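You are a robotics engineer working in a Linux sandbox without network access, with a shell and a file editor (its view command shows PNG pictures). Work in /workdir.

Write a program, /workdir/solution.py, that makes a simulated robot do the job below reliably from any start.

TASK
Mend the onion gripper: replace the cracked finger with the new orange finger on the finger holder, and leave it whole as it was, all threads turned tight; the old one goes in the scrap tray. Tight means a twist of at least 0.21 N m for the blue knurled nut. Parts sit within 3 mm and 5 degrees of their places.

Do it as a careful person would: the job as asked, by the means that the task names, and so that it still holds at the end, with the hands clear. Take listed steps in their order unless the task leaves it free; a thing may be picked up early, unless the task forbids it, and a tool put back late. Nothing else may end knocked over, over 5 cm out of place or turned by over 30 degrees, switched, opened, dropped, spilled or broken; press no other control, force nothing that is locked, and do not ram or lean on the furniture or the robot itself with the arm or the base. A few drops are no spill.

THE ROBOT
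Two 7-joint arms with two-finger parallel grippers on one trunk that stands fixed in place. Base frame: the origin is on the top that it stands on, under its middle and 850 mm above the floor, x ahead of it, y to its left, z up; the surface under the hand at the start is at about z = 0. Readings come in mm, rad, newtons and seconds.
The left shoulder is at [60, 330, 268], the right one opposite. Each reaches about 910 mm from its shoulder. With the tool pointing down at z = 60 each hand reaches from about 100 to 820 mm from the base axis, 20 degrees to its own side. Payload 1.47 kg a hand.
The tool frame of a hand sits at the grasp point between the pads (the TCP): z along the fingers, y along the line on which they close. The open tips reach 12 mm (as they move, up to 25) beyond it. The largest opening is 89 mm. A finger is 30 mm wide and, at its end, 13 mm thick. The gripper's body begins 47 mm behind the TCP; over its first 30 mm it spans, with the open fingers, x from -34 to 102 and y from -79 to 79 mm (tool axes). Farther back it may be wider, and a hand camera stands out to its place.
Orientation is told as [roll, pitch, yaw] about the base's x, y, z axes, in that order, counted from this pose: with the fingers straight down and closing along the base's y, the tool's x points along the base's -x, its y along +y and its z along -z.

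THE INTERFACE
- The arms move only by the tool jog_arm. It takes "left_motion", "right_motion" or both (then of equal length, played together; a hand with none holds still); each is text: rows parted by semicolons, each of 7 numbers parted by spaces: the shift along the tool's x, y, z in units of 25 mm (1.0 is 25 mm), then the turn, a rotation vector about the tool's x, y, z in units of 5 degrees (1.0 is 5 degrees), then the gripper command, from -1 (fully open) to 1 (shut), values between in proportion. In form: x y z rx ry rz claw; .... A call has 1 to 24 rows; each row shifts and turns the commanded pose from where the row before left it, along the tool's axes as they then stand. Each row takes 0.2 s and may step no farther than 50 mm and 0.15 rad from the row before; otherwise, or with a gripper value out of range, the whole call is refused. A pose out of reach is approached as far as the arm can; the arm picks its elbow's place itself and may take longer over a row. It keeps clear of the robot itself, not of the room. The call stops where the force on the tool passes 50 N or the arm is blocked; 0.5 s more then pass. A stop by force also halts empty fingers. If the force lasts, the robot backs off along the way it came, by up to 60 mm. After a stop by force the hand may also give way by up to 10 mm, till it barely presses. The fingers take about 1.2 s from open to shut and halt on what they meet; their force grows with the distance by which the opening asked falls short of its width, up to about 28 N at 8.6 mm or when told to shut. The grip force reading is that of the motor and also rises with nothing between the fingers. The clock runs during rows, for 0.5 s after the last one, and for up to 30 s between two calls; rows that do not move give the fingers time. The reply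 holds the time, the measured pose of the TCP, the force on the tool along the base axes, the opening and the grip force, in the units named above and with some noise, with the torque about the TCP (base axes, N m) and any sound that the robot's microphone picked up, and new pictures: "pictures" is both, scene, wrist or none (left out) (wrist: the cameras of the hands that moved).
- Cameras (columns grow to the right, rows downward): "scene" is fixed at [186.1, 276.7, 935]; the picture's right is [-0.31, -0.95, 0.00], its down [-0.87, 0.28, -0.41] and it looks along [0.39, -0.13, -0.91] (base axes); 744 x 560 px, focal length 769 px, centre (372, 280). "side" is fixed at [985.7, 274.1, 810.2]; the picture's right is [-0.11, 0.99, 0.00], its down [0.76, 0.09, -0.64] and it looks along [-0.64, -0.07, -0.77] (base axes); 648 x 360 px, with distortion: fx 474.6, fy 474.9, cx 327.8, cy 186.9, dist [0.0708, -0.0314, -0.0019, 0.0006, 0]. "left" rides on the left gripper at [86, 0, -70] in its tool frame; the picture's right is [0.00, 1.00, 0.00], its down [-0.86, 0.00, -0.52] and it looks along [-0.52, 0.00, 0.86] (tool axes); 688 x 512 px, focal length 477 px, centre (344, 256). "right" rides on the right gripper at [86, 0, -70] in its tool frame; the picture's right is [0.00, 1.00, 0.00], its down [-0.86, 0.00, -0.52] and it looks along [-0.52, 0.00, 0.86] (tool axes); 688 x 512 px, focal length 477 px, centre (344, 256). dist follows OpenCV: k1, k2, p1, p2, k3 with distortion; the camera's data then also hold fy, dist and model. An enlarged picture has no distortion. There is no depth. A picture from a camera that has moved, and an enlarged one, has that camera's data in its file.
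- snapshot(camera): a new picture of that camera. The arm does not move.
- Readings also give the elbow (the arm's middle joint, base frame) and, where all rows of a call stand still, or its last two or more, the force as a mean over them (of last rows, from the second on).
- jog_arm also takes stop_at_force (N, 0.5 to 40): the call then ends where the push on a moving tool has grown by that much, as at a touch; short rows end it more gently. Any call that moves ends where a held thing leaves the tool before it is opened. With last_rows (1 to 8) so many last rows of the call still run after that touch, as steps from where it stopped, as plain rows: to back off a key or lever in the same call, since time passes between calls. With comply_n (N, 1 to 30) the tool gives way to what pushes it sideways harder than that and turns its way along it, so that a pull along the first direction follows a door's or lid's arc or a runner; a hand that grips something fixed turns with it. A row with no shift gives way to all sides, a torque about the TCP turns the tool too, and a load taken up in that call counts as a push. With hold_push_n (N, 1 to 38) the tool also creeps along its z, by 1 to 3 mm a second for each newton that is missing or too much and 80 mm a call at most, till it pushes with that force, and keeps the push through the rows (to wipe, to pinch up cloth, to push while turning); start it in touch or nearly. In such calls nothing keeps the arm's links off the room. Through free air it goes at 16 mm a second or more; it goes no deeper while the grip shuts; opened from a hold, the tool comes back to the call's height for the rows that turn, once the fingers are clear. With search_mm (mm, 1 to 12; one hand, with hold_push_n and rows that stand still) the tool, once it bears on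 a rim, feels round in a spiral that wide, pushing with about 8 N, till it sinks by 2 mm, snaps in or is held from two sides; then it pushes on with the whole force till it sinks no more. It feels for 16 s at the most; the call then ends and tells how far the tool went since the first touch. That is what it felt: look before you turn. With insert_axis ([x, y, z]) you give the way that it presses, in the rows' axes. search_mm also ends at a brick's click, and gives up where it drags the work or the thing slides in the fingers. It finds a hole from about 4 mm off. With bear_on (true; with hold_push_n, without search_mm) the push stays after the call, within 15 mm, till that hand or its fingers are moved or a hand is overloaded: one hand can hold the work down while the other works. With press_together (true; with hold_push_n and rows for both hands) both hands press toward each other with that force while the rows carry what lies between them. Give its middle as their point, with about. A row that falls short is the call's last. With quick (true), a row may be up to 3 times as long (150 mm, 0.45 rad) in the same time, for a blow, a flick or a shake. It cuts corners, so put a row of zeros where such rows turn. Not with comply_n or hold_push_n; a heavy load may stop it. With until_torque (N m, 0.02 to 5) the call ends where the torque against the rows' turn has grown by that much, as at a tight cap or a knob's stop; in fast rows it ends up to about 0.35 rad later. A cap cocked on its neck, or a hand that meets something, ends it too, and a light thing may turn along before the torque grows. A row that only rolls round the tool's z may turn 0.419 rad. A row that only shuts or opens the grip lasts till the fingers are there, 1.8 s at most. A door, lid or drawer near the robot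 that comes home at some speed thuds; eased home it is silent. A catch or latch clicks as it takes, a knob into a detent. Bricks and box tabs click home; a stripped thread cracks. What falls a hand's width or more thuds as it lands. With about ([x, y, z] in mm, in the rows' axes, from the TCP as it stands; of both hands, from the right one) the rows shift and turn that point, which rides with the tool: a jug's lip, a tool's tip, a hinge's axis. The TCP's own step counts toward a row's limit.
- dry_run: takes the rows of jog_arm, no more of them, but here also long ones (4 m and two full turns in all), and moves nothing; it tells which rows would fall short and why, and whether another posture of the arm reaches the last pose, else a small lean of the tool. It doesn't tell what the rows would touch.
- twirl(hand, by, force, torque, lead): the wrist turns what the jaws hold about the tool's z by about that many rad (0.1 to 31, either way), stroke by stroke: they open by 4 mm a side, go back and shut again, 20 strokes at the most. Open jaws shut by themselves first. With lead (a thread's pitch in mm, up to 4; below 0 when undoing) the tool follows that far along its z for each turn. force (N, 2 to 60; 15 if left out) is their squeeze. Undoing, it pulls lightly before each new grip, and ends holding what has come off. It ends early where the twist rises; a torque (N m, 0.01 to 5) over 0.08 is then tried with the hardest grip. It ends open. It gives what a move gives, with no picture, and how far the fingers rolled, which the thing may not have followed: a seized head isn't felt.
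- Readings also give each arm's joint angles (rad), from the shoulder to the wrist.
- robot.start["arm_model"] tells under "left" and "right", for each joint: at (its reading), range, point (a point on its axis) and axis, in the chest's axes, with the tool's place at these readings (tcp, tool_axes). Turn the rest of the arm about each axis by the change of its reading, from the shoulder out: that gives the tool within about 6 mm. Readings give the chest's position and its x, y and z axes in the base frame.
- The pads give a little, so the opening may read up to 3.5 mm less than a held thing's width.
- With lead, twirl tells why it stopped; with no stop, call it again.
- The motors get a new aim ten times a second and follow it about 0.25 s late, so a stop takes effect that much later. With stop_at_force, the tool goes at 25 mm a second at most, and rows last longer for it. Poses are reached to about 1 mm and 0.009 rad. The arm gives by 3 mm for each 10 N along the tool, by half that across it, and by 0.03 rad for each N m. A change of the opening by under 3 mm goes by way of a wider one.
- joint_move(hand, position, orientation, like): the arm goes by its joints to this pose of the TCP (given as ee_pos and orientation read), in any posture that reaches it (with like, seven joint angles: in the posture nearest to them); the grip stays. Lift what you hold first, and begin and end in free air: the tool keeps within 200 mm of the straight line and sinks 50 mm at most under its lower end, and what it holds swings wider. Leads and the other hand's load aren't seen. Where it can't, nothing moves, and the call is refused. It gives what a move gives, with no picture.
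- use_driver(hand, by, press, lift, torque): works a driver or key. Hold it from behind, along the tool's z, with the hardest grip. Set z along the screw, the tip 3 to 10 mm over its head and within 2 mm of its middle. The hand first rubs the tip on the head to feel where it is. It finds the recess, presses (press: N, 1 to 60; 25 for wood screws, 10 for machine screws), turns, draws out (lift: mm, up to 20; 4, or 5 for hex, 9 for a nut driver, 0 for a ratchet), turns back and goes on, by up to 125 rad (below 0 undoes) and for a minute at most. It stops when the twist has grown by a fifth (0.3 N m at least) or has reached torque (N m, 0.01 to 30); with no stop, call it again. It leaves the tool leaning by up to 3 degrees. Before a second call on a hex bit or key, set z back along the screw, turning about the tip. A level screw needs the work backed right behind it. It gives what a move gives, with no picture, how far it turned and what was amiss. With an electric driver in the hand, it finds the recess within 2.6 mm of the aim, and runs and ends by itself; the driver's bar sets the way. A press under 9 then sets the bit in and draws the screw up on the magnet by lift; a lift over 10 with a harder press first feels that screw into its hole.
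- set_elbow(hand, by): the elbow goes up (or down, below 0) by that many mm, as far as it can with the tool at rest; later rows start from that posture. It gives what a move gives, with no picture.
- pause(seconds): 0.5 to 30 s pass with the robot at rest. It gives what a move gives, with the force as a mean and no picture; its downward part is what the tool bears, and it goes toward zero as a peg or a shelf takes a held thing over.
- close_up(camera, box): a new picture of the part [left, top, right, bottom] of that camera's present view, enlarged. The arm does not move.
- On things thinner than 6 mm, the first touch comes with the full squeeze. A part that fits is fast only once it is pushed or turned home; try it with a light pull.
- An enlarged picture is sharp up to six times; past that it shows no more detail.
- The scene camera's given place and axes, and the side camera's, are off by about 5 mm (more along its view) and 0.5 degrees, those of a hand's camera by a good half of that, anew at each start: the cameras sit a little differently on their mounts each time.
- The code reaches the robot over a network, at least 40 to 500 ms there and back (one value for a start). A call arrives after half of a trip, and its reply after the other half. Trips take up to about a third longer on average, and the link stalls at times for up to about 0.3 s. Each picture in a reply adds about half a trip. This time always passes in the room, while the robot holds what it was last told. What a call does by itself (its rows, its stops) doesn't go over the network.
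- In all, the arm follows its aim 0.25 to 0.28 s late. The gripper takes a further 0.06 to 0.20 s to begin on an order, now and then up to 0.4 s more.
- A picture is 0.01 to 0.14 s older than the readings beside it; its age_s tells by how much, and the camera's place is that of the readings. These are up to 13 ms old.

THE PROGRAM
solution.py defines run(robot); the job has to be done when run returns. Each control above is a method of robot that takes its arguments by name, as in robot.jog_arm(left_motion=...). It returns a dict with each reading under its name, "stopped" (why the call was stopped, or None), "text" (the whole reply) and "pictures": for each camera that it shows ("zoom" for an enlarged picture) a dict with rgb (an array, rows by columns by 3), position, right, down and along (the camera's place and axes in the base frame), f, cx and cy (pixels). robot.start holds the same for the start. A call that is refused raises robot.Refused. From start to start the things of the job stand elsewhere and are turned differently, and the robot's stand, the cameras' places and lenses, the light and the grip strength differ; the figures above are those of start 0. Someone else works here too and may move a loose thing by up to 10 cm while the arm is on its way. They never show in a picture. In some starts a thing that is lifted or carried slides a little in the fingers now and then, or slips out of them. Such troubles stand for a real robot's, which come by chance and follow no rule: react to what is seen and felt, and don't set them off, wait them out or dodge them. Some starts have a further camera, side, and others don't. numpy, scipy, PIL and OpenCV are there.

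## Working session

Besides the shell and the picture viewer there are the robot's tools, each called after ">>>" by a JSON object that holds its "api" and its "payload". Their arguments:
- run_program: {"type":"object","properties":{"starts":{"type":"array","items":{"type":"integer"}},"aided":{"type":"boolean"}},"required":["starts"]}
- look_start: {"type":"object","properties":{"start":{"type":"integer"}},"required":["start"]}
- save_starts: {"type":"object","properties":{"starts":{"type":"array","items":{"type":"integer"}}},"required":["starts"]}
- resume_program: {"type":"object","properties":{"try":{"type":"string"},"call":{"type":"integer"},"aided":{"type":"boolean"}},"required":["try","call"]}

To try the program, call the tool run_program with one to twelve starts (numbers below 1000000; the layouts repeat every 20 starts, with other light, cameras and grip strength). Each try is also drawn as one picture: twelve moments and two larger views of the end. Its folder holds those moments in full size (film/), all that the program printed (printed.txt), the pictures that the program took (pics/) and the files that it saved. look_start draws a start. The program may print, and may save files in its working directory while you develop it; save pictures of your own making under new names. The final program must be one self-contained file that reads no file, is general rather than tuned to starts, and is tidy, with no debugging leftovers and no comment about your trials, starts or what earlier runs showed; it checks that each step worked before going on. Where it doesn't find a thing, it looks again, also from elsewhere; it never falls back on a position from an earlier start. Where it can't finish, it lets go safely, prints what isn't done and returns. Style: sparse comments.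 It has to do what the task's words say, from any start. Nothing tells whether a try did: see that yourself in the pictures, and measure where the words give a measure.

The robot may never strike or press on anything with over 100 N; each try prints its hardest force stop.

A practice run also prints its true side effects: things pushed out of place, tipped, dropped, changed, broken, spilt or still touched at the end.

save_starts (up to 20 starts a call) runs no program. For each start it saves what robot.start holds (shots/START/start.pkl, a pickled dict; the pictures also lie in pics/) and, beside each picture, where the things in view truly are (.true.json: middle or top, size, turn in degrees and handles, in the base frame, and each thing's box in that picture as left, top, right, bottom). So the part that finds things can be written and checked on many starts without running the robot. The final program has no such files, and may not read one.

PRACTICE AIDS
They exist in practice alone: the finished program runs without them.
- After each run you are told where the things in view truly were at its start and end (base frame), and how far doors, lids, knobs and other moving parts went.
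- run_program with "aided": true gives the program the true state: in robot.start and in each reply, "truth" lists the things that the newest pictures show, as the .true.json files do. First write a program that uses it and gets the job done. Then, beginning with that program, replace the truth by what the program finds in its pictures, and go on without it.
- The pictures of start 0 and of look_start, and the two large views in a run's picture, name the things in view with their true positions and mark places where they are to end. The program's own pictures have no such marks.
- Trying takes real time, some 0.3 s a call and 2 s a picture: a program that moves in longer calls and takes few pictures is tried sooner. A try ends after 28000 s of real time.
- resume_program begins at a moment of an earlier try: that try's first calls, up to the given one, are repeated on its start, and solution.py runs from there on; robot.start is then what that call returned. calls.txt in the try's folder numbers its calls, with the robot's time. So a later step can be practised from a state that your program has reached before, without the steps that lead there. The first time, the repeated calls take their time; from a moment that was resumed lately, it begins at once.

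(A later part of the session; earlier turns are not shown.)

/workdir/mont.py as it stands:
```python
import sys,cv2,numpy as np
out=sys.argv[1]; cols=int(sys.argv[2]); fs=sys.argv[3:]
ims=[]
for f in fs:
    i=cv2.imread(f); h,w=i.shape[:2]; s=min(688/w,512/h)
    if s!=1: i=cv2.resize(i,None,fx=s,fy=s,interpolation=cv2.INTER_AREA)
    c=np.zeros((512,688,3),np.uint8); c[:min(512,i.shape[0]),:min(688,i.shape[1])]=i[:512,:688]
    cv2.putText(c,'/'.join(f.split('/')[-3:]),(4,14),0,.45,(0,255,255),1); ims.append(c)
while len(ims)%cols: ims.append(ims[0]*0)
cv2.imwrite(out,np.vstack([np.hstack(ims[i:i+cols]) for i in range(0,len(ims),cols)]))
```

```bash
cd /workdir; cut -c1-220 runs/003_start3/printed.txt | grep -v ^right
```

```text
moved 1.9 [405.8, 267.8, 300.1] [0.002, 0.0, 0.0] [-0.7, -1.0, -1.0] 88.5 0.0 None
  pause 3.3 [406.0, 268.2, 300.4] [0.0, 0.0, 0.0] [-0.6, 0.3, -0.3] 88.5 0.0 None
  pause 4.8 [406.0, 268.2, 300.5] [0.0, 0.0, 0.0] [0.0, -0.1, -0.3] 88.5 0.0 None
  pause 6.2 [406.0, 268.2, 300.5] [0.0, 0.0, 0.0] [0.7, -0.2, 0.4] 88.5 0.1 None
moved 8.3 [413.6, 273.9, 79.9] [0.0, 0.003, 0.0] [0.4, -1.0, -0.5] 88.5 0.1 None
  pause 9.7 [413.8, 273.6, 80.0] [0.0, 0.0, 0.0] [0.4, 0.0, 0.5] 88.5 0.0 None
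  pause 11.1 [413.8, 273.6, 80.0] [0.0, 0.0, 0.0] [0.3, -0.3, -0.1] 88.5 0.0 None
moved 12.2 [410.3, 270.2, 61.2] [0.0, 0.002, -0.002] [-0.3, -0.6, 0.0] 88.5 0.1 None
  pause 13.6 [409.9, 269.7, 60.9] [0.0, 0.0, 0.0] [-0.7, 0.2, 0.1] 88.5 0.0 None
  pause 15.0 [410.0, 269.8, 60.9] [0.0, 0.0, 0.0] [-0.8, -0.2, -1.0] 88.5 0.1 None
moved 16.1 [411.6, 269.6, 58.8] [0.0, 0.0, 0.0] [-0.4, -1.0, 0.4] 88.5 0.1 None
  pause 17.6 [411.6, 269.5, 58.8] [0.0, 0.0, 0.0] [-0.1, -0.2, -0.1] 88.5 0.1 None
  pause 19.0 [411.6, 269.5, 58.8] [0.0, 0.0, 0.0] [0.4, -0.7, 0.5] 88.5 0.1 None
moved 20.1 [410.3, 268.8, 60.1] [0.0, 0.0, 0.0] [1.2, -0.3, -0.3] 88.5 0.1 None
  pause 21.5 [410.0, 268.1, 60.1] [0.0, 0.0, 0.0] [-0.9, 0.1, -0.2] 88.5 0.0 None
  pause 22.9 [410.0, 268.1, 60.1] [0.0, 0.0, 0.0] [0.1, 0.1, 0.3] 88.5 0.0 None
grip -1 24.0 [410.0, 268.1, 60.1] [0.0, 0.0, 0.0] [-0.1, -0.3, 0.2] 88.5 0.0 None
  pause 25.4 [410.0, 268.1, 60.1] [0.0, 0.0, 0.0] [-0.3, -0.4, 0.2] 88.5 0.0 None
  pause 28.0 [411.5, 270.2, 34.6] [0.0, 0.0, 0.0] [-0.1, -0.5, -0.5] 88.5 0.1 None
touch 32.2 [411.3, 269.8, 12.2] [0.0, 0.0, 0.0] [0.2, 0.5, 0.2] 88.5 0.8 stopped in row 17 (left hand): the force on the tool changed by as much as was asked; the commanded pose now lies on the row's line, as far along a
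t: 32.2
left_ee_pos: [411.3, 269.8, 12.2]
left_orientation: [0.0, 0.0, 0.0]
left_force: [0.2, 0.5, 0.2]
left_ft_torque: [-0.01, -0.01, 0.01]
left_width: 88.5
left_gripper_force: 0.8
left_joint angles: [-1.634, -0.445, 1.93, 2.599, 0.874, 0.553, 2.681]
left_elbow: [117.9, 192.4, 525.8]
left joints allow a turn about the tool's z of: [6.283, -0.524]
chest position: [0.0, 0.0, 267.9]
chest axes: [[1.0, 0.0, 0.0], [0.0, 1.0, 0.0], [0.0, 0.0, 1.0]]
stopped in row 17 (left hand): the force on the tool changed by as much as was asked; the commanded pose now lies on the row's line, as far along as the tool got
  pause 33.6 [411.2, 269.8, 12.2] [0.0, 0.0, 0.0] [-0.6, 0.2, 0.6] 88.5 0.2 None
up10 34.8 [410.9, 268.4, 22.2] [0.0, 0.0, 0.0] [0.0, -0.6, 0.1] 88.5 0.0 None
  pause 36.2 [411.3, 268.4, 22.3] [0.0, 0.0, 0.0] [0.4, 0.7, 0.1] 88.5 0.1 None
  pause 38.9 [411.0, 270.9, 58.1] [0.0, 0.0, 0.0] [-1.1, 0.2, 0.5] 88.5 0.0 None
grip -0.5 40.6 [411.0, 270.9, 58.1] [0.0, 0.0, 0.0] [-0.1, -0.8, 0.8] 66.8 0.1 None
  pause 42.0 [411.0, 270.9, 58.1] [0.0, 0.0, 0.0] [-0.5, -0.4, 0.4] 66.8 0.1 None
  pause 44.6 [411.4, 271.1, 34.4] [0.0, 0.0, 0.0] [1.0, 0.2, 0.4] 66.8 0.0 None
touch 48.3 [411.1, 268.9, 19.5] [0.0, 0.0, 0.0] [1.2, 0.4, 1.2] 66.8 0.1 stopped in row 14 (left hand): the force on the tool changed by as much as was asked; the commanded pose now lies on the row's line, as far along a
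  pause 49.7 [411.1, 268.9, 19.5] [0.0, 0.0, 0.0] [-0.5, -0.5, 1.1] 66.8 0.3 None
up10 50.8 [410.7, 269.1, 28.7] [0.0, 0.0, 0.0] [0.3, 0.6, -1.2] 66.8 0.1 None
  pause 52.2 [410.9, 269.1, 28.6] [0.0, 0.0, 0.0] [0.0, -0.1, 0.6] 66.8 0.0 None
  pause 54.9 [411.7, 270.4, 60.9] [0.0, 0.0, 0.0] [-0.3, 0.0, 0.1] 66.8 0.0 None
grip -0.1 56.4 [411.8, 270.4, 60.9] [0.0, 0.0, 0.0] [-0.2, -0.7, -0.3] 48.6 0.1 None
  pause 57.9 [411.7, 270.4, 60.9] [0.0, 0.0, 0.0] [0.4, -0.6, -1.6] 48.6 0.1 None
  pause 60.4 [411.1, 270.7, 35.2] [0.0, 0.0, 0.0] [1.4, -0.1, -0.6] 48.6 0.1 None
touch 63.5 [411.8, 270.6, 23.0] [0.0, 0.0, 0.0] [0.3, -0.2, 0.1] 48.6 0.1 stopped in row 11 (left hand): the force on the tool changed by as much as was asked; the commanded pose now lies on the row's line, as far along 
  pause 64.9 [410.5, 269.9, 23.3] [0.0, 0.0, 0.0] [-0.1, -0.1, 0.3] 48.6 0.0 None
up10 66.0 [410.6, 270.7, 33.2] [0.0, 0.0, 0.0] [-0.9, 0.0, -0.2] 48.6 0.0 None
  pause 67.5 [410.8, 270.8, 33.2] [0.0, 0.0, 0.0] [-0.6, 0.1, 0.2] 48.6 0.0 None
  pause 70.2 [409.8, 268.6, 60.3] [0.0, 0.0, 0.0] [-0.7, -0.6, 0.6] 48.6 0.0 None
grip 0.2 71.5 [409.9, 268.6, 60.3] [0.0, 0.0, 0.0] [-0.6, -0.8, -1.0] 35.9 0.1 None
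  pause 72.9 [409.8, 268.6, 60.3] [0.0, 0.0, 0.0] [-0.7, -0.4, 0.6] 35.9 0.1 None
  pause 75.5 [411.9, 271.4, 35.7] [0.0, 0.0, 0.0] [0.0, -0.4, 0.6] 35.9 0.0 None
touch 78.2 [412.8, 270.1, 24.4] [0.0, 0.0, 0.0] [0.8, 0.2, 2.5] 35.9 0.0 stopped in row 9 (left hand): the force on the tool changed by as much as was asked; the commanded pose now lies on the row's line, as far along as
  pause 79.6 [411.3, 270.3, 24.4] [0.0, 0.0, 0.0] [0.3, -0.6, 0.7] 35.9 0.2 None
up10 80.8 [412.0, 270.3, 35.2] [0.0, 0.0, 0.0] [0.3, 0.3, -0.7] 35.9 0.0 None
  pause 82.2 [412.1, 270.3, 35.1] [0.0, 0.0, 0.0] [0.3, -0.8, 0.5] 35.9 0.1 None
  pause 84.9 [410.7, 269.5, 60.3] [0.0, 0.0, 0.0] [0.1, 0.0, 0.0] 35.9 0.1 None
grip 0.4 86.4 [410.8, 269.5, 60.3] [0.0, 0.0, 0.0] [0.1, -0.1, 0.3] 26.8 0.1 None
  pause 87.8 [410.8, 269.5, 60.3] [0.0, 0.0, 0.0] [-0.1, 0.4, 0.1] 26.8 0.0 None
  pause 90.4 [411.7, 270.1, 34.9] [0.0, 0.0, 0.0] [0.2, 0.6, 0.3] 26.8 0.0 None
touch 92.8 [411.3, 271.2, 25.1] [0.0, 0.0, 0.0] [0.2, 0.9, -0.1] 26.8 0.1 stopped in row 8 (left hand): the force on the tool changed by as much as was asked; the commanded pose now lies on the row's line, as far along a
  pause 94.2 [411.0, 270.0, 24.9] [0.0, 0.0, 0.0] [0.1, 0.1, 0.5] 26.8 0.1 None
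up10 95.3 [410.8, 270.9, 35.8] [0.0, 0.0, 0.0] [1.4, -0.3, -0.5] 26.8 0.1 None
  pause 96.7 [411.0, 270.9, 35.8] [0.0, 0.0, 0.0] [0.5, 0.6, -0.4] 26.8 0.1 None
  pause 99.5 [410.8, 270.9, 61.0] [0.0, 0.0, 0.0] [-0.3, -0.1, 0.1] 26.8 0.1 None
grip 0.6 100.8 [410.8, 270.9, 61.0] [0.0, 0.0, 0.0] [-0.2, -0.5, 0.3] 18.0 0.1 None
  pause 102.2 [410.8, 270.9, 61.0] [0.0, 0.0, 0.0] [-0.2, 0.6, 0.3] 18.0 0.0 None
  pause 104.7 [411.0, 268.4, 36.1] [0.0, 0.0, 0.0] [0.1, 0.1, 0.1] 18.0 0.1 None
touch 107.1 [411.4, 270.4, 25.3] [0.0, 0.0, 0.0] [1.0, 0.2, 0.1] 18.0 0.0 stopped in row 7 (left hand): the force on the tool changed by as much as was asked; the commanded pose now lies on the row's line, as far along a
  pause 108.5 [411.0, 269.5, 25.3] [0.0, 0.0, 0.0] [0.1, -0.8, 0.4] 18.0 0.0 None
up10 109.6 [412.0, 268.4, 35.9] [0.0, 0.0, 0.0] [-0.1, 0.8, -0.6] 18.0 0.2 None
  pause 111.0 [412.1, 268.3, 35.8] [0.0, 0.0, 0.0] [-0.2, -0.6, 0.3] 18.0 0.0 None
  pause 113.8 [409.5, 268.8, 60.3] [0.0, 0.0, 0.0] [0.4, 0.1, -0.1] 18.0 0.0 None
grip 1 115.3 [409.5, 268.9, 61.1] [0.0, 0.0, 0.0] [0.1, 0.1, 0.4] 0.2 23.0 None
  pause 116.7 [409.5, 268.9, 61.1] [0.0, 0.0, 0.0] [-0.1, -0.1, 0.3] 0.2 23.2 None
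  pause 119.2 [410.9, 270.8, 34.9] [0.0, 0.0, 0.0] [0.0, -0.4, 0.1] 0.2 22.5 None
touch 121.8 [411.8, 271.4, 24.4] [0.0, 0.0, 0.0] [-0.9, -0.5, -0.2] 0.2 23.0 stopped in row 8 (left hand): the force on the tool changed by as much as was asked; the commanded pose now lies on the row's line, as far alon
  pause 123.2 [411.7, 271.5, 24.4] [0.0, 0.0, 0.0] [-0.1, 0.6, -0.2] 0.2 22.4 None
up10 124.3 [412.4, 271.5, 34.2] [0.0, 0.0, 0.0] [1.4, 0.1, 0.4] 0.2 23.0 None
  pause 125.8 [412.4, 271.5, 34.0] [0.0, 0.0, 0.0] [0.8, -0.6, -0.7] 0.2 22.6 None
  pause 128.5 [410.3, 270.0, 60.7] [0.0, 0.0, 0.0] [-0.3, -1.1, -0.5] 0.2 23.3 None
{'stopped': None, 'text': "left hand would fall short: row 1, 2, 3 (row 1: the arm would meet the robot's body; short by 10.0 mm and 0.0 rad; another posture of the arm reaches the last pose)", 'left hand would fall shor
```

```bash
cd /workdir; cat > lib0.py <<'E'
import numpy as np, cv2, pickle, json
from scipy.spatial.transform import Rotation as Rot
R0=np.diag([-1.,1,-1])
def rot_of(rpy): return Rot.from_euler('xyz',rpy).as_matrix()@R0
def down(yaw,pitch=0,roll=0): return Rot.from_euler('xyz',[roll,pitch,yaw],degrees=True).as_matrix()@R0
def claw(w): return float(np.clip(1-2*w/89.2,-1,1))
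class Arm:
    def __init__(s,robot,hand):
        s.robot,s.hand=robot,hand; s.last=robot.start; s.claw=-1; s.sync(); s.shots=[]
        if s.last[hand+'_gripper_force']>5: s.claw=1
        else: s.claw=claw(s.last[hand+'_width'])
    def sync(s): s.cp,s.cR=s.p,s.R
    @property
    def p(s): return np.array(s.last[s.hand+'_ee_pos'],float)
    @property
    def R(s): return rot_of(s.last[s.hand+'_orientation'])
    def show(s,tag):
        r=s.last;h=s.hand
        extra=[l for l in r['text'].split('\n') if not l.startswith(('left_','right_','t:','chest','left joints'))]
        print(tag,r['t'],r[h+'_ee_pos'],np.round(np.degrees(r[h+'_orientation']),1),'F',r[h+'_force'],'T',r[h+'_ft_torque'],'w',r[h+'_width'],r[h+'_gripper_force'],'j7',r[h+'_joint angles'][6],extra or '')
    def rows(s,p,R,step=40,turn=.13):
        p0,Ra=s.cp,s.cR
        rv=Rot.from_matrix(Ra.T@R).as_rotvec()
        n=max(1,int(np.ceil(max(np.linalg.norm(p-p0)/step,np.linalg.norm(rv)/turn))))
        out=[]
        for i in range(n):
            Ri=Ra@Rot.from_rotvec(rv*i/n).as_matrix()
            out.append([*(Ri.T@(p-p0)/n/25),*(np.degrees(rv/n)/5),s.claw])
        return out
    def jog(s,rows,**kw):
        txt='; '.join(' '.join('%.5f'%v for v in r) for r in rows)
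        s.last=s.robot.jog_arm(**{s.hand+'_motion':txt},**kw)
        for r in rows:
            s.cp=s.cp+s.cR@np.array(r[:3])*25; s.cR=s.cR@Rot.from_rotvec(np.radians(np.array(r[3:6])*5)).as_matrix()
        if s.last['stopped'] or 'hold_push_n' in kw or 'comply_n' in kw: s.sync()
        return s.last
    def move(s,p,R=None,step=40,turn=.13,**kw):
        R=s.cR if R is None else R
        rows=s.rows(np.array(p,float),R,step,turn)
        while rows:
            r=s.jog(rows[:24],**(kw if len(rows)<=24 else {k:v for k,v in kw.items() if k!='pictures'})); rows=rows[24:]
            if r['stopped']: break
        return r
    def exact(s,p,tol=.5,n=6):
        p=np.array(p,float)
        s.move(p)
        for i in range(n):
            e=p-s.p
            if np.linalg.norm(e[:2])<tol and abs(e[2])<1: break
            s.move(s.cp+e*.6)
        print('  exact',i,np.round(s.p-p,1),np.round(s.cp-p,1))
    def grip(s,c):
        s.claw=c
        return s.jog([[0,0,0,0,0,0,c]])
    def twirl(s,**kw):
        s.last=s.robot.twirl(hand=s.hand,**kw); s.sync(); s.show('twirl %s'%kw); return s.last
    def pause(s,t=.5):
        s.last=s.robot.pause(seconds=t)
    def snap(s,tag=''):
        r=s.robot.snapshot(camera=s.hand); s.shots.append((tag,r['pictures'][s.hand],r.get('truth'),s.last[s.hand+'_ee_pos'],s.last[s.hand+'_orientation']))
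        return r
    def zoom(s,box,tag=''):
        r=s.robot.close_up(camera=s.hand,box=box); s.shots.append((tag,r['pictures']['zoom'],r.get('truth'),s.last[s.hand+'_ee_pos'],s.last[s.hand+'_orientation']))
        return r
    def save(s): pickle.dump(s.shots,open('shots.pkl','wb'))
def find(truth,name): return [t for t in truth if t['name']==name]
E
cat lib0.py > solution.py; cat >> solution.py <<'E'
def run(robot):
    L=Arm(robot,'left')
    nut=np.array([549.5,376.3,0])
    L.claw=claw(50)
    L.move(nut+[0,0,230],down(-86)); L.show('above')
    for i in range(8):
        L.move(L.cp+[0.2,0,0]); L.show('tiny %s'%np.round(L.p-L.cp,1))
    L.exact(nut+[0,0,171]); L.show('at')
    L.snap()
    L.grip(1); L.show('grip')
    L.snap()
    for i in range(6):
        r=L.twirl(by=-6.28,lead=-1.5)
        t=L.snap()['truth']; print(find(t,'blue knurled nut'))
        if L.last['left_gripper_force']>5 and L.last['left_width']<31: break
    L.save()
E
```

```text
(no output)
```

>>> {"api": "run_program", "payload": {"starts": [3], "aided": true}}

```text
start 3: the program ran to its end; ended at 235 s after 31 calls; force stops 0; side effects: none; picture: runs/004_start3/film.png
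truly, at the start (base frame, mm): onion gripper middle [551.0, 359.0, 77.0], turned -176.0 degrees; orange finger middle [552.0, 343.0, 76.0], turned -176.0 degrees; orange finger middle [584.0, 379.0, 76.0], turned -86.0 degrees; orange finger middle [516.0, 374.0, 76.0], turned -86.0 degrees; orange finger middle [500.0, 155.0, 62.0], turned 86.0 degrees; round cover middle [549.0, 376.0, 132.0], turned -175.0 degrees; blue knurled nut middle [550.0, 376.0, 149.0], turned -176.0 degrees; cracked finger middle [547.0, 410.0, 76.0], turned -176.0 degrees; grip scrap top [547.0, 18.0, 4.0], turned 120.0 degrees; onion middle [250.0, 20.0, 31.0], turned 0.0 degrees; finger holder middle [500.0, 155.0, 47.0], turned 86.0 degrees; scrap tray middle [547.0, 18.0, 13.0], turned 120.0 degrees; onion middle [258.0, 417.0, 31.0], turned 0.0 degrees; onion middle [266.0, 496.0, 36.0], turned 0.0 degrees
truly, at the end (base frame, mm): onion gripper middle [551.0, 359.0, 77.0], turned -176.0 degrees; orange finger middle [552.0, 343.0, 76.0], turned -176.0 degrees; orange finger middle [584.0, 379.0, 76.0], turned -86.0 degrees; orange finger middle [516.0, 374.0, 76.0], turned -86.0 degrees; orange finger middle [500.0, 155.0, 62.0], turned 86.0 degrees; round cover middle [549.0, 376.0, 133.0], turned -175.0 degrees; blue knurled nut middle [550.0, 376.0, 156.0], turned -179.0 degrees; cracked finger middle [547.0, 410.0, 76.0], turned -176.0 degrees; grip scrap top [547.0, 18.0, 4.0], turned 120.0 degrees; finger holder middle [500.0, 155.0, 47.0], turned 86.0 degrees; onion middle [258.0, 417.0, 31.0], turned 0.0 degrees; onion middle [266.0, 496.0, 36.0], turned 0.0 degrees; onion middle [250.0, 20.0, 31.0], turned 0.0 degrees; scrap tray middle [547.0, 18.0, 13.0], turned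 120.0 degrees
] 11.1 [550.5, 375.7, 230.1] [  0.    0.2 -85.8] F [-0.7, -0.8, -0.3] T [-0.06, -0.04, 0.01] w 50.0 0.0 j7 1.611 
tiny [-0.6 -0.6  0.1] 12.2 [550.5, 375.7, 230.1] [  0.    0.2 -85.8] F [-0.9, 0.2, -0.4] T [0.01, 0.01, 0.0] w 50.0 0.1 j7 1.611 
  exact 5 [-0.6  0.3  0.6] [0.  0.1 1.4]
at 20.2 [548.9, 376.6, 171.6] [  0.    0.  -85.9] F [0.4, 0.2, -0.3] T [0.0, 0.04, -0.02] w 50.0 0.0 j7 1.644 
grip 22.6 [549.5, 376.6, 171.8] [  0.2   0.  -85.9] F [2.7, -0.8, 0.1] T [0.01, -0.06, 0.01] w 29.8 28.0 j7 1.644 
twirl {'by': -6.28, 'lead': -1.5} 56.6 [549.8, 376.9, 173.1] [ -0.3   0.2 -86.3] F [0.2, -0.4, -0.6] T [0.03, -0.02, 0.03] w 44.5 0.0 j7 1.587 ['fingers rolled: -6.283', 'strokes: 3']
[{'name': 'blue knurled nut', 'centre': [550.0, 376.0, 150.0], 'size': [30.0, 30.0, 16.0], 'yaw': -176.0, 'tilt': 0, 'foot_top_z': [142.0, 158.0]}]
twirl {'by': -6.28, 'lead': -1.5} 91.5 [549.7, 376.4, 173.9] [ -0.5   0.5 -86.4] F [-1.1, 0.6, 0.0] T [0.0, 0.01, -0.02] w 44.5 0.0 j7 1.564 ['fingers rolled: -6.283', 'strokes: 3']
[{'name': 'blue knurled nut', 'centre': [550.0, 376.0, 151.0], 'size': [30.0, 30.0, 16.0], 'yaw': -176.0, 'tilt': 0, 'foot_top_z': [143.0, 159.0]}]
twirl {'by': -6.28, 'lead': -1.5} 126.3 [550.0, 375.6, 175.0] [ -0.8   0.3 -86.9] F [-0.1, -0.5, -0.5] T [-0.02, -0.03, 0.03] w 44.5 0.1 j7 1.541 ['fingers rolled: -6.283', 'strokes: 3']
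[{'name': 'blue knurled nut', 'centre': [550.0, 376.0, 153.0], 'size': [30.0, 30.0, 16.0], 'yaw': -177.0, 'tilt': 0, 'foot_top_z': [145.0, 161.0]}]
twirl {'by': -6.28, 'lead': -1.5} 161.6 [550.2, 377.7, 176.5] [ -1.1   0.5 -87. ] F [0.3, -0.4, 1.1] T [0.01, 0.02, -0.03] w 44.5 0.0 j7 1.531 ['fingers rolled: -6.283', 'strokes: 3']
[{'name': 'blue knurled nut', 'centre': [550.0, 376.0, 154.0], 'size': [30.0, 30.0, 16.0], 'yaw': -177.0, 'tilt': 0, 'foot_top_z': [146.0, 162.0]}]
twirl {'by': -6.28, 'lead': -1.5} 197.2 [550.2, 376.3, 177.3] [ -1.6   0.6 -87.3] F [0.5, 0.2, 0.0] T [0.0, 0.02, 0.01] w 45.3 0.1 j7 1.525 ['fingers rolled: -6.283', 'strokes: 3']
[{'name': 'blue knurled nut', 'centre': [550.0, 376.0, 155.0], 'size': [30.0, 30.0, 16.0], 'yaw': -178.0, 'tilt': 0, 'foot_top_z': [147.0, 163.0]}]
twirl {'by': -6.28, 'lead': -1.5} 233.9 [550.4, 376.3, 178.5] [ -1.8   0.5 -87.5] F [-0.3, 0.8, 0.5] T [0.0, 0.02, -0.01] w 45.3 0.1 j7 1.517 ['fingers rolled: -6.283', 'strokes: 3']
[{'name': 'blue knurled nut', 'centre': [550.0, 376.0, 156.0], 'size': [30.0, 30.0, 16.0], 'yaw': -179.0, 'tilt': 0, 'foot_top_z': [148.0, 164.0]}]
```

```bash
cd /workdir; head -12 runs/004_start3/printed.txt; tail -3 runs/004_start3/calls.txt; ls -la --time-style=full-iso runs/004_start3 solution.py; cat lib0.py > solution.py; cat >> solution.py <<'E'
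def run(robot):
    L=Arm(robot,'left')
    nut=np.array([549.5,376.3,0])
    L.move(nut+[0,0,178.5],down(-86)); L.exact(nut+[0,0,178.5])
    r=L.twirl(by=-31,lead=-1.25); print(r['text'])
    t=L.snap()['truth']; print(find(t,'blue knurled nut'))
    if L.last['left_width']<31:
        L.claw=1
        L.move(L.cp+[0,0,25],step=3); L.show('lift')
        t=L.snap()['truth']; print(find(t,'blue knurled nut'))
    L.save()
E
```

```text
above 3.2 [550.1, 375.6, 230.5] [  0.    0.2 -86. ] F [0.6, -0.5, -0.5] T [0.0, 0.01, 0.0] w 50.0 0.0 j7 1.606 
tiny [-0.1 -0.4  0.1] 4.3 [549.6, 375.9, 230.1] [  0.    0.2 -85.8] F [0.5, 0.2, 0.1] T [-0.01, -0.03, -0.02] w 50.0 0.0 j7 1.607 
tiny [-0.3 -0.4  0.1] 5.5 [549.6, 375.9, 230.1] [  0.    0.2 -85.8] F [-0.2, 0.2, 0.0] T [0.0, -0.01, 0.0] w 50.0 0.1 j7 1.607 
tiny [ 0.5 -0.6 -0. ] 6.6 [550.6, 375.7, 230.0] [  0.    0.2 -85.8] F [0.2, 0.5, 0.4] T [0.01, -0.03, -0.01] w 50.0 0.1 j7 1.611 
tiny [ 0.3 -0.6  0.1] 7.7 [550.6, 375.7, 230.1] [  0.    0.2 -85.8] F [0.6, -0.2, 0.4] T [0.03, -0.03, 0.0] w 50.0 0.1 j7 1.611 
tiny [-0.8 -0.4 -1.1] 8.8 [549.7, 375.9, 228.9] [  0.    0.2 -85.8] F [0.6, -0.7, -0.2] T [0.05, -0.02, 0.02] w 50.0 0.1 j7 1.607 
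tiny [-1.  -0.4 -1.1] 9.9 [549.7, 375.9, 228.9] [  0.    0.2 -85.8] F [-0.4, -0.2, 0.5] T [0.02, 0.0, 0.02] w 50.0 0.0 j7 1.607 
tiny [-0.4 -0.6  0.1] 11.1 [550.5, 375.7, 230.1] [  0.    0.2 -85.8] F [-0.7, -0.8, -0.3] T [-0.06, -0.04, 0.01] w 50.0 0.0 j7 1.611 
tiny [-0.6 -0.6  0.1] 12.2 [550.5, 375.7, 230.1] [  0.    0.2 -85.8] F [-0.9, 0.2, -0.4] T [0.01, 0.01, 0.0] w 50.0 0.1 j7 1.611 
  exact 5 [-0.6  0.3  0.6] [0.  0.1 1.4]
at 20.2 [548.9, 376.6, 171.6] [  0.    0.  -85.9] F [0.4, 0.2, -0.3] T [0.0, 0.04, -0.02] w 50.0 0.0 j7 1.644 
grip 22.6 [549.5, 376.6, 171.8] [  0.2   0.  -85.9] F [2.7, -0.8, 0.1] T [0.01, -0.06, 0.01] w 29.8 28.0 j7 1.644 
29 197.6 s snapshot
30 233.9 s twirl
31 234.3 s snapshot
-rw-r--r-- 1 agent agent 3857 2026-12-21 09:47:01.094714330 +0000 solution.py

runs/004_start3:
total 9740
drwxr-xr-x 4 agent agent    4096 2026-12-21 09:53:38.242728017 +0000 .
drwxr-xr-x 5 agent agent    4096 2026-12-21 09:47:27.558715242 +0000 ..
-rw-r--r-- 1 agent agent     546 1970-01-01 00:00:00.000000000 +0000 calls.txt
drwxr-xr-x 2 agent agent    4096 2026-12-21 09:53:38.226728017 +0000 film
-rw-r--r-- 1 agent agent 1468231 1970-01-01 00:00:00.000000000 +0000 film.png
drwxr-xr-x 2 agent agent    4096 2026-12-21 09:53:14.085134424 +0000 pics
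-rw-r--r-- 1 agent agent    3410 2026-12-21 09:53:14.102727185 +0000 printed.txt
-rw-r--r-- 1 agent agent 8473139 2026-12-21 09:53:14.110727186 +0000 shots.pkl
-rw-r--r-- 1 agent agent    3857 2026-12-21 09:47:27.567722122 +0000 solution.py
```

>>> {"api": "resume_program", "payload": {"try": "runs/004_start3", "call": 31, "aided": true}}

```text
start 3: the program ran to its end; ended at 262 s after 11 calls; force stops 0; side effects: grip nut is still touched; picture: runs/005_start3/film.png
truly, at the start (base frame, mm): onion gripper middle [551.0, 359.0, 77.0], turned -176.0 degrees; orange finger middle [552.0, 343.0, 76.0], turned -176.0 degrees; orange finger middle [584.0, 379.0, 76.0], turned -86.0 degrees; orange finger middle [516.0, 374.0, 76.0], turned -86.0 degrees; orange finger middle [500.0, 155.0, 62.0], turned 86.0 degrees; round cover middle [549.0, 376.0, 132.0], turned -175.0 degrees; blue knurled nut middle [550.0, 376.0, 149.0], turned -176.0 degrees; cracked finger middle [547.0, 410.0, 76.0], turned -176.0 degrees; grip scrap top [547.0, 18.0, 4.0], turned 120.0 degrees; onion middle [250.0, 20.0, 31.0], turned 0.0 degrees; finger holder middle [500.0, 155.0, 47.0], turned 86.0 degrees; scrap tray middle [547.0, 18.0, 13.0], turned 120.0 degrees; onion middle [258.0, 417.0, 31.0], turned 0.0 degrees; onion middle [266.0, 496.0, 36.0], turned 0.0 degrees
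truly, at the end (base frame, mm): onion gripper middle [551.0, 359.0, 77.0], turned -176.0 degrees; orange finger middle [552.0, 343.0, 76.0], turned -176.0 degrees; orange finger middle [584.0, 379.0, 76.0], turned -86.0 degrees; orange finger middle [516.0, 374.0, 76.0], turned -86.0 degrees; orange finger middle [500.0, 155.0, 62.0], turned 86.0 degrees; round cover middle [549.0, 376.0, 133.0], turned -175.0 degrees; blue knurled nut middle [549.0, 376.0, 186.0], turned 72.0 degrees; cracked finger middle [547.0, 410.0, 76.0], turned -176.0 degrees; grip scrap top [547.0, 18.0, 4.0], turned 120.0 degrees; finger holder middle [500.0, 155.0, 47.0], turned 86.0 degrees; onion middle [258.0, 417.0, 31.0], turned 0.0 degrees; onion middle [266.0, 496.0, 36.0], turned 0.0 degrees; onion middle [250.0, 20.0, 31.0], turned 0.0 degrees; scrap tray middle [547.0, 18.0, 13.0], turned 120.0 degrees
  exact 5 [-0.1  0.4  0. ] [-0.   0.9  0.4]
twirl {'by': -31, 'lead': -1.25} 257.5 [549.5, 376.5, 183.4] [  0.    0.3 -15.9] F [0.3, -0.1, -0.1] T [0.03, 0.04, 0.03] w 29.9 27.7 j7 2.751 ['fingers rolled: -4.363', 'strokes: 2', 'stopped: it has come off its thread and is still held']
t: 257.5
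left_ee_pos: [549.5, 376.5, 183.4]
left_orientation: [0.0, 0.005, -0.278]
left_force: [0.3, -0.1, -0.1]
left_ft_torque: [0.03, 0.04, 0.03]
left_width: 29.9
left_gripper_force: 27.7
left_joint angles: [0.086, 0.122, -0.187, 2.026, 0.024, 0.998, 2.751]
left_elbow: [145.7, 332.0, 553.6]
right_ee_pos: [390.6, 29.2, 368.0]
right_orientation: [0.0, 0.0, 0.0]
right_force: [-0.6, 0.2, -0.8]
right_ft_torque: [-0.01, -0.04, 0.0]
right_width: 88.6
right_gripper_force: 0.0
right_joint angles: [0.752, 0.045, 0.077, 1.587, -0.003, 1.51, -2.313]
right_elbow: [105.1, -284.1, 557.4]
chest position: [0.0, 0.0, 267.9]
chest axes: [[1.0, 0.0, 0.0], [0.0, 1.0, 0.0], [0.0, 0.0, 1.0]]
fingers rolled: -4.363
strokes: 2
stopped: it has come off its thread and is still held
[{'name': 'blue knurled nut', 'centre': [550.0, 377.0, 161.0], 'size': [30.0, 30.0, 16.0], 'yaw': 72.0, 'tilt': 0, 'foot_top_z': [153.0, 169.0]}]
lift 260.9 [548.9, 376.8, 208.8] [  0.    0.3 -15.9] F [0.4, -0.1, -2.0] T [-0.02, -0.02, 0.0] w 29.9 27.9 j7 2.756 
[{'name': 'blue knurled nut', 'centre': [549.0, 376.0, 187.0], 'size': [30.0, 30.0, 16.0], 'yaw': 72.0, 'tilt': 0, 'foot_top_z': [178.0, 195.0]}]
```

```bash
cd /workdir; cat >> lib0.py <<'E'
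def roll_rows(L,ang,lead,rate=.41):
    n=int(np.ceil(abs(ang)/rate)); a=ang/n
    return [[0,0,lead*a/(2*np.pi)/25,0,0,np.degrees(a)/5,L.claw]]*n
def j7(L): return L.last[L.hand+'_joint angles'][6]
def tr(L,name,tag=''):
    t=L.snap(tag or name)['truth']; print('   truth',[(x['name'],x['centre'],x['yaw'],x['tilt']) for x in t if name in x['name'] and 'centre' in x])
E
cat lib0.py > solution.py; cat >> solution.py <<'E'
def run(robot):
    L=Arm(robot,'left')
    nut=np.array([549.5,376.3,0])
    L.claw=claw(50)
    L.move(nut+[0,0,230],down(-90)); L.show('above')
    L.jog(roll_rows(L,j7(L)+2.7,0)); L.show('wound'); print(L.last['text'])
    L.exact(nut+[0,0,171],tol=.7,n=3); L.show('at')
    z=171
    for i in range(10):
        L.grip(1); L.show('grip')
        if i==0:
            for k in range(4):
                L.jog(roll_rows(L,-.08,1.25)); L.show('break')
        L.jog(roll_rows(L,j7(L)-2.7,1.25)); L.show('undone')
        p=L.cp.copy()
        if i>=6:
            r=L.move(p+[0,0,7],step=1.5,stop_at_force=4); L.show('pull')
            if not r['stopped']: break
            L.move(p)
        L.grip(claw(40))
        L.jog(roll_rows(L,j7(L)+2.7,0)); L.show('back')
    tr(L,'nut')
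    L.move(L.cp+[0,0,30]); 
    L.move([620,240,200],down(-90)); tr(L,'nut')
    L.move([620,240,35]); L.move([620,240,20],step=1.5,stop_at_force=3); L.show('set')
    L.grip(claw(50)); L.move([620,240,200]); tr(L,'nut')
    L.move(nut+[0,0,230]); tr(L,'cover')
    L.grip(claw(55))
    L.exact(nut+[0,0,155],tol=.7,n=3); L.grip(1); L.show('cover grip'); tr(L,'cover')
    L.move(L.cp+[0,0,45],step=4); L.show('lifted'); tr(L,'cover')
    L.move([440,255,200],down(-150)); L.show('over')
    L.move([440,255,40]); L.move([440,255,20],step=1.5,stop_at_force=3); L.show('set')
    L.grip(claw(55)); L.move([440,255,200]); tr(L,'cover')
    L.move(nut+[0,34,230],down(-86)); tr(L,'finger')
    L.move(nut+[0,34,190],down(-86)); tr(L,'finger')
    L.grip(claw(42))
    c=np.array([547.2,410,0])
    L.exact(c+[0,0,135],tol=.7,n=3); L.grip(1); L.show('finger grip'); tr(L,'cracked')
    L.move(L.cp+[0,0,20],step=4); L.show('lifted')
    L.move(L.cp+[0,0,80],step=10); L.show('lifted'); tr(L,'cracked')
    L.move(L.cp+[0,0,40]); tr(L,'cracked')
    L.save()
E
```

```text
(no output)
```

>>> {"api": "run_program", "payload": {"starts": [3], "aided": true}}

```text
start 3: the program ran to its end; ended at 170 s after 88 calls; force stops 0; side effects: grip worn is still touched; picture: runs/006_start3/film.png
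truly, at the start (base frame, mm): onion gripper middle [551.0, 359.0, 77.0], turned -176.0 degrees; orange finger middle [552.0, 343.0, 76.0], turned -176.0 degrees; orange finger middle [584.0, 379.0, 76.0], turned -86.0 degrees; orange finger middle [516.0, 374.0, 76.0], turned -86.0 degrees; orange finger middle [500.0, 155.0, 62.0], turned 86.0 degrees; round cover middle [549.0, 376.0, 132.0], turned -175.0 degrees; blue knurled nut middle [550.0, 376.0, 149.0], turned -176.0 degrees; cracked finger middle [547.0, 410.0, 76.0], turned -176.0 degrees; grip scrap top [547.0, 18.0, 4.0], turned 120.0 degrees; onion middle [250.0, 20.0, 31.0], turned 0.0 degrees; finger holder middle [500.0, 155.0, 47.0], turned 86.0 degrees; scrap tray middle [547.0, 18.0, 13.0], turned 120.0 degrees; onion middle [258.0, 417.0, 31.0], turned 0.0 degrees; onion middle [266.0, 496.0, 36.0], turned 0.0 degrees
truly, at the end (base frame, mm): onion gripper middle [551.0, 359.0, 77.0], turned -175.0 degrees; orange finger middle [552.0, 343.0, 76.0], turned -175.0 degrees; orange finger middle [583.0, 379.0, 76.0], turned -85.0 degrees; orange finger middle [516.0, 374.0, 76.0], turned -85.0 degrees; orange finger middle [500.0, 155.0, 62.0], turned 86.0 degrees; round cover middle [438.0, 227.0, 9.0], turned 139.0 degrees; blue knurled nut middle [619.0, 242.0, 8.0], turned -16.0 degrees; cracked finger middle [548.0, 411.0, 216.0], turned -176.0 degrees; grip scrap top [547.0, 18.0, 4.0], turned 120.0 degrees; finger holder middle [500.0, 155.0, 47.0], turned 86.0 degrees; onion middle [250.0, 20.0, 31.0], turned 0.0 degrees; onion middle [258.0, 417.0, 31.0], turned 0.0 degrees; onion middle [266.0, 496.0, 36.0], turned 0.0 degrees; scrap tray middle [547.0, 18.0, 13.0], turned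 120.0 degrees
904 ["stopped in row 6 (left hand): the force on the tool changed by as much as was asked; the commanded pose now lies on the row's line, as far along as the tool got"]
   truth [('blue knurled nut', [619.0, 242.0, 8.0], -16.0, 0)]
   truth [('round cover', [549.0, 377.0, 133.0], -175.0, 0)]
  exact 2 [-0.2 -0.2  0.1] [ 0.2  0.9 -1.9]
cover grip 134.4 [549.1, 376.3, 155.2] [ -0.2   0.2 -90.5] F [-0.2, -1.1, 0.2] T [-0.02, -0.03, 0.0] w 35.6 28.1 j7 1.508 
   truth [('round cover', [549.0, 377.0, 133.0], -175.0, 0)]
lifted 138.3 [549.2, 376.9, 198.9] [ -0.2   0.2 -90.5] F [-0.6, -1.2, 0.2] T [-0.02, -0.02, -0.01] w 35.6 28.5 j7 1.492 
   truth [('round cover', [549.0, 377.0, 176.0], -175.0, 0)]
over 141.5 [467.1, 286.1, 202.1] [   0.3    0.2 -135.7] F [1.2, 0.1, 0.6] T [0.01, 0.02, -0.01] w 0.2 23.0 j7 0.815 ['stopped in row 9 (left hand): the held thing left the tool; the commanded pose is now the measured one']
set 144.8 [441.8, 257.0, 41.5] [   0.4    0.8 -135.4] F [0.3, 0.5, 0.8] T [-0.02, -0.02, -0.01] w 0.2 22.2 j7 1.054 ["stopped in row 3 (left hand): the force on the tool changed by as much as was asked; the commanded pose now lies on the row's line, as far along as the tool got"]
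   truth [('round cover', [438.0, 227.0, 9.0], 139.0, 180)]
   truth [('orange finger', [552.0, 343.0, 76.0], -175.0, 0), ('orange finger', [583.0, 379.0, 76.0], -85.0, 0), ('orange finger', [516.0, 374.0, 76.0], -85.0, 0), ('orange finger', [500.0, 155.0, 62.0], 86.0, 0), ('cracked finger', [547.0, 410.0, 76.0], -175.0, 0), ('finger holder', [500.0, 155.0, 47.0], 86.0, 0)]
   truth [('orange finger', [552.0, 343.0, 76.0], -175.0, 0), ('orange finger', [583.0, 379.0, 76.0], -85.0, 0), ('orange finger', [516.0, 374.0, 76.0], -85.0, 0), ('orange finger', [500.0, 155.0, 62.0], 86.0, 0), ('cracked finger', [547.0, 410.0, 76.0], -175.0, 0), ('finger holder', [500.0, 155.0, 47.0], 86.0, 0)]
  exact 2 [ 0.  -0.3  0.4] [ 1.  -1.   2.6]
finger grip 162.1 [547.2, 409.8, 135.6] [ -0.5  -0.5 -85.9] F [-0.1, -0.3, 0.2] T [0.01, -0.02, -0.01] w 27.5 27.8 j7 1.517 
   truth [('cracked finger', [547.0, 410.0, 76.0], -176.0, 0)]
lifted 164.6 [546.7, 409.0, 155.2] [ -0.4  -0.3 -85.9] F [1.0, 0.4, -0.8] T [0.06, -0.07, 0.03] w 27.5 28.5 j7 1.511 
lifted 167.1 [548.1, 410.5, 235.4] [ -0.5  -0.5 -85.9] F [-0.6, -0.5, -0.2] T [-0.02, -0.01, 0.02] w 27.5 27.6 j7 1.489 
   truth [('cracked finger', [548.0, 411.0, 176.0], -176.0, 0)]
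   truth [('cracked finger', [548.0, 411.0, 216.0], -176.0, 0)]
```

```bash
cd /workdir; cat runs/006*/printed.txt | grep -v -E "^(right|left|chest|t:)" | cut -c1-260
```

```text
above 3.4 [549.8, 376.1, 230.5] [  0.   -0.2 -90.2] F [0.4, -0.6, -0.6] T [0.0, -0.01, 0.0] w 50.0 0.0 j7 1.524 
wound 6.5 [549.8, 375.4, 230.8] [-0.2 -0.1 27.8] F [-0.2, -0.9, -0.6] T [0.01, -0.04, -0.02] w 50.0 0.1 j7 -2.648 
  exact 2 [-0.4  0.1  0.2] [-0.1  1.4 -1. ]
at 10.1 [549.1, 376.4, 171.2] [-0.1 -0.1 28.1] F [-0.4, 0.4, 0.3] T [0.0, -0.01, 0.01] w 50.0 0.0 j7 -2.555 
grip 11.8 [549.1, 376.3, 171.1] [-0.2 -0.1 28.1] F [0.1, 0.2, 0.3] T [0.01, 0.0, -0.03] w 29.4 27.6 j7 -2.555 
break 12.9 [549.1, 376.3, 171.1] [-0.1 -0.1 32.3] F [-0.9, 0.0, 0.5] T [-0.05, 0.01, -0.12] w 29.4 28.0 j7 -2.487 
break 14.1 [549.1, 376.2, 171.2] [-0.2 -0.1 37. ] F [-1.7, -2.8, 1.1] T [0.03, 0.05, -0.12] w 29.4 28.0 j7 -2.41 
break 15.2 [549.1, 376.2, 171.2] [-0.1  0.  41.5] F [0.4, -1.9, 0.4] T [0.1, 0.12, -0.05] w 29.4 28.5 j7 -2.337 
break 16.3 [549.2, 376.2, 171.2] [-0.1  0.1 46.2] F [-2.5, -2.3, 2.9] T [-0.01, 0.04, -0.07] w 29.4 27.9 j7 -2.258 
undone 19.8 [549.0, 376.6, 171.7] [  0.    0.  -29.4] F [1.3, -3.1, 0.2] T [0.0, 0.0, -0.02] w 29.4 28.1 j7 2.587 
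back 24.9 [549.8, 377.3, 170.6] [ 0.  -0.2 27.4] F [-0.1, 0.2, 0.9] T [-0.05, 0.01, 0.0] w 39.7 0.0 j7 -2.578 
grip 26.6 [549.9, 376.7, 170.9] [-0.1 -0.3 27.6] F [0.5, -0.5, 0.1] T [-0.02, -0.08, 0.01] w 29.8 28.0 j7 -2.574 
undone 30.1 [549.8, 376.3, 172.0] [  0.   -0.2 -30.1] F [3.7, -2.6, -2.1] T [0.0, -0.1, -0.05] w 29.8 27.5 j7 2.571 
back 36.0 [548.7, 378.0, 172.5] [ 0.  -0.1 27.5] F [0.6, 0.5, 0.2] T [0.01, 0.0, -0.02] w 39.5 0.0 j7 -2.63 
grip 37.7 [549.1, 376.3, 172.7] [-0.1 -0.2 27.3] F [2.6, -2.2, -0.1] T [0.01, 0.0, -0.03] w 28.9 28.4 j7 -2.632 
undone 41.5 [549.3, 376.8, 173.7] [ -0.1   0.1 -27. ] F [-0.3, -2.7, -0.4] T [-0.02, -0.01, -0.03] w 28.9 27.9 j7 2.62 
back 46.7 [549.8, 377.1, 174.3] [ 0.  -0.1 27.9] F [0.0, 0.5, 1.0] T [0.01, 0.0, 0.02] w 40.4 0.0 j7 -2.621 
grip 48.2 [550.0, 376.7, 174.3] [-0.1 -0.1 28. ] F [1.8, -2.2, -0.1] T [-0.04, -0.05, 0.03] w 29.3 27.5 j7 -2.62 
undone 51.7 [550.2, 376.3, 175.5] [ -0.2  -0.1 -26.7] F [3.4, -2.3, 0.4] T [-0.05, 0.03, -0.05] w 29.3 27.5 j7 2.625 
back 57.1 [549.4, 377.6, 175.1] [-0.2  0.1 28.2] F [-0.3, 0.3, 0.6] T [-0.02, -0.03, -0.01] w 39.6 0.1 j7 -2.623 
grip 58.6 [549.4, 376.6, 174.8] [-0.3  0.1 28.3] F [1.5, -1.8, -0.8] T [-0.01, -0.02, 0.0] w 29.8 28.2 j7 -2.621 
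undone 62.1 [549.8, 376.7, 176.0] [ -0.2  -0.1 -26.3] F [0.2, -3.1, 0.0] T [-0.02, 0.01, 0.0] w 29.8 28.0 j7 2.63 
back 67.1 [549.8, 377.2, 176.0] [ 0.  -0.1 28.4] F [0.1, -1.1, -0.9] T [-0.01, 0.01, 0.02] w 39.6 0.2 j7 -2.615 
grip 68.8 [549.9, 377.1, 176.0] [ 0.  -0.1 28.4] F [0.3, -0.1, 0.2] T [0.02, 0.02, 0.0] w 29.8 27.8 j7 -2.615 
undone 72.4 [549.8, 376.2, 177.2] [  0.   -0.2 -26.9] F [3.9, -3.0, -3.3] T [-0.07, -0.13, -0.03] w 29.8 27.6 j7 2.621 
back 77.8 [548.4, 378.2, 177.9] [-0.2 -0.1 28. ] F [-0.1, 0.4, 0.0] T [-0.05, -0.01, 0.02] w 39.9 0.0 j7 -2.655 
grip 79.5 [549.1, 376.7, 177.8] [-0.3 -0.2 28.1] F [2.7, -3.0, -1.6] T [-0.04, -0.02, -0.01] w 30.2 28.2 j7 -2.649 
undone 83.3 [549.2, 376.7, 178.9] [ -0.1  -0.2 -25.3] F [-0.3, -3.6, -0.2] T [0.03, 0.0, -0.02] w 30.2 28.1 j7 2.634 
pull 84.8 [549.2, 376.7, 178.9] [ -0.1  -0.2 -25.1] F [-0.1, -3.1, 0.0] T [0.01, 0.01, 0.0] w 30.2 27.6 j7 2.637 ["stopped in row 3 (left hand): the force on the tool changed by as much as was asked; the commanded pose now lies on the row's line, as far along 
back 91.5 [549.3, 378.1, 176.6] [-0.1  0.2 28.6] F [0.2, -0.8, 0.8] T [-0.01, -0.02, 0.0] w 40.0 0.0 j7 -2.653 
grip 93.1 [549.8, 376.8, 176.9] [-0.1  0.1 28.7] F [2.2, -2.1, -0.6] T [-0.01, -0.01, 0.0] w 29.6 28.3 j7 -2.649 
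undone 96.8 [549.4, 377.1, 178.2] [  0.1  -0.2 -24.5] F [0.5, -4.3, 0.2] T [-0.13, 0.0, 0.02] w 29.6 27.7 j7 2.639 
pull 98.2 [549.9, 377.4, 179.4] [ -0.1  -0.1 -24.2] F [-0.2, -2.4, 0.4] T [-0.08, 0.02, 0.0] w 29.6 28.0 j7 2.642 ["stopped in row 3 (left hand): the force on the tool changed by as much as was asked; the commanded pose now lies on the row's line, as far along
back 104.6 [548.9, 379.8, 178.3] [ 0.   0.  29.4] F [-0.3, 0.5, -0.2] T [-0.01, -0.01, 0.02] w 39.6 0.1 j7 -2.677 
grip 106.1 [550.3, 377.6, 179.3] [-0.3 -0.2 29.5] F [3.5, -3.3, 0.0] T [-0.09, -0.04, 0.0] w 29.0 27.2 j7 -2.676 
undone 109.8 [550.4, 376.8, 180.9] [  0.   -0.2 -22.4] F [4.6, -2.8, -1.5] T [-0.06, -0.11, 0.03] w 29.0 27.5 j7 2.672 
pull 111.8 [549.6, 377.8, 186.1] [  0.1  -0.2 -22.2] F [0.3, 0.2, -0.6] T [0.02, 0.05, -0.01] w 29.0 28.0 j7 2.672 
   truth [('blue knurled nut', [549.0, 378.0, 164.0], 52.0, 1)]
   truth [('blue knurled nut', [619.0, 242.0, 178.0], -16.0, 1)]
set 121.2 [618.8, 241.3, 30.7] [ -0.2   0.2 -90.2] F [0.5, -0.1, 0.3] T [0.0, -0.03, -0.02] w 29.0 27.6 j7 1.904 ["stopped in row 6 (left hand): the force on the tool changed by as much as was asked; the commanded pose now lies on the row's line, as far along 
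   truth [('blue knurled nut', [619.0, 242.0, 8.0], -16.0, 0)]
   truth [('round cover', [549.0, 377.0, 133.0], -175.0, 0)]
  exact 2 [-0.2 -0.2  0.1] [ 0.2  0.9 -1.9]
cover grip 134.4 [549.1, 376.3, 155.2] [ -0.2   0.2 -90.5] F [-0.2, -1.1, 0.2] T [-0.02, -0.03, 0.0] w 35.6 28.1 j7 1.508 
   truth [('round cover', [549.0, 377.0, 133.0], -175.0, 0)]
lifted 138.3 [549.2, 376.9, 198.9] [ -0.2   0.2 -90.5] F [-0.6, -1.2, 0.2] T [-0.02, -0.02, -0.01] w 35.6 28.5 j7 1.492 
   truth [('round cover', [549.0, 377.0, 176.0], -175.0, 0)]
over 141.5 [467.1, 286.1, 202.1] [   0.3    0.2 -135.7] F [1.2, 0.1, 0.6] T [0.01, 0.02, -0.01] w 0.2 23.0 j7 0.815 ['stopped in row 9 (left hand): the held thing left the tool; the commanded pose is now the measured one']
set 144.8 [441.8, 257.0, 41.5] [   0.4    0.8 -135.4] F [0.3, 0.5, 0.8] T [-0.02, -0.02, -0.01] w 0.2 22.2 j7 1.054 ["stopped in row 3 (left hand): the force on the tool changed by as much as was asked; the commanded pose now lies on the row's line, as far alo
   truth [('round cover', [438.0, 227.0, 9.0], 139.0, 180)]
   truth [('orange finger', [552.0, 343.0, 76.0], -175.0, 0), ('orange finger', [583.0, 379.0, 76.0], -85.0, 0), ('orange finger', [516.0, 374.0, 76.0], -85.0, 0), ('orange finger', [500.0, 155.0, 62.0], 86.0, 0), ('cracked finger', [547.0, 410.0, 76.0], -175.
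   truth [('orange finger', [552.0, 343.0, 76.0], -175.0, 0), ('orange finger', [583.0, 379.0, 76.0], -85.0, 0), ('orange finger', [516.0, 374.0, 76.0], -85.0, 0), ('orange finger', [500.0, 155.0, 62.0], 86.0, 0), ('cracked finger', [547.0, 410.0, 76.0], -175.
  exact 2 [ 0.  -0.3  0.4] [ 1.  -1.   2.6]
finger grip 162.1 [547.2, 409.8, 135.6] [ -0.5  -0.5 -85.9] F [-0.1, -0.3, 0.2] T [0.01, -0.02, -0.01] w 27.5 27.8 j7 1.517 
   truth [('cracked finger', [547.0, 410.0, 76.0], -176.0, 0)]
lifted 164.6 [546.7, 409.0, 155.2] [ -0.4  -0.3 -85.9] F [1.0, 0.4, -0.8] T [0.06, -0.07, 0.03] w 27.5 28.5 j7 1.511 
lifted 167.1 [548.1, 410.5, 235.4] [ -0.5  -0.5 -85.9] F [-0.6, -0.5, -0.2] T [-0.02, -0.01, 0.02] w 27.5 27.6 j7 1.489 
   truth [('cracked finger', [548.0, 411.0, 176.0], -176.0, 0)]
   truth [('cracked finger', [548.0, 411.0, 216.0], -176.0, 0)]
```

```bash
cd /workdir; P=runs/006_start3/pics; ls $P | grep png | tr '\n' ' '; F=($(ls $P/*left.png)); python3 mont.py tmp/a.png 3 ${F[@]:1:6};  python3 mont.py tmp/b.png 3 ${F[@]:7:6}
```

```text
000_left.png 000_right.png 000_scene.png 000_side.png 067_left.png 070_left.png 076_left.png 079_left.png 086_left.png 088_left.png 095_left.png 098_left.png 100_left.png 107_left.png 110_left.png 112_left.png 
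```

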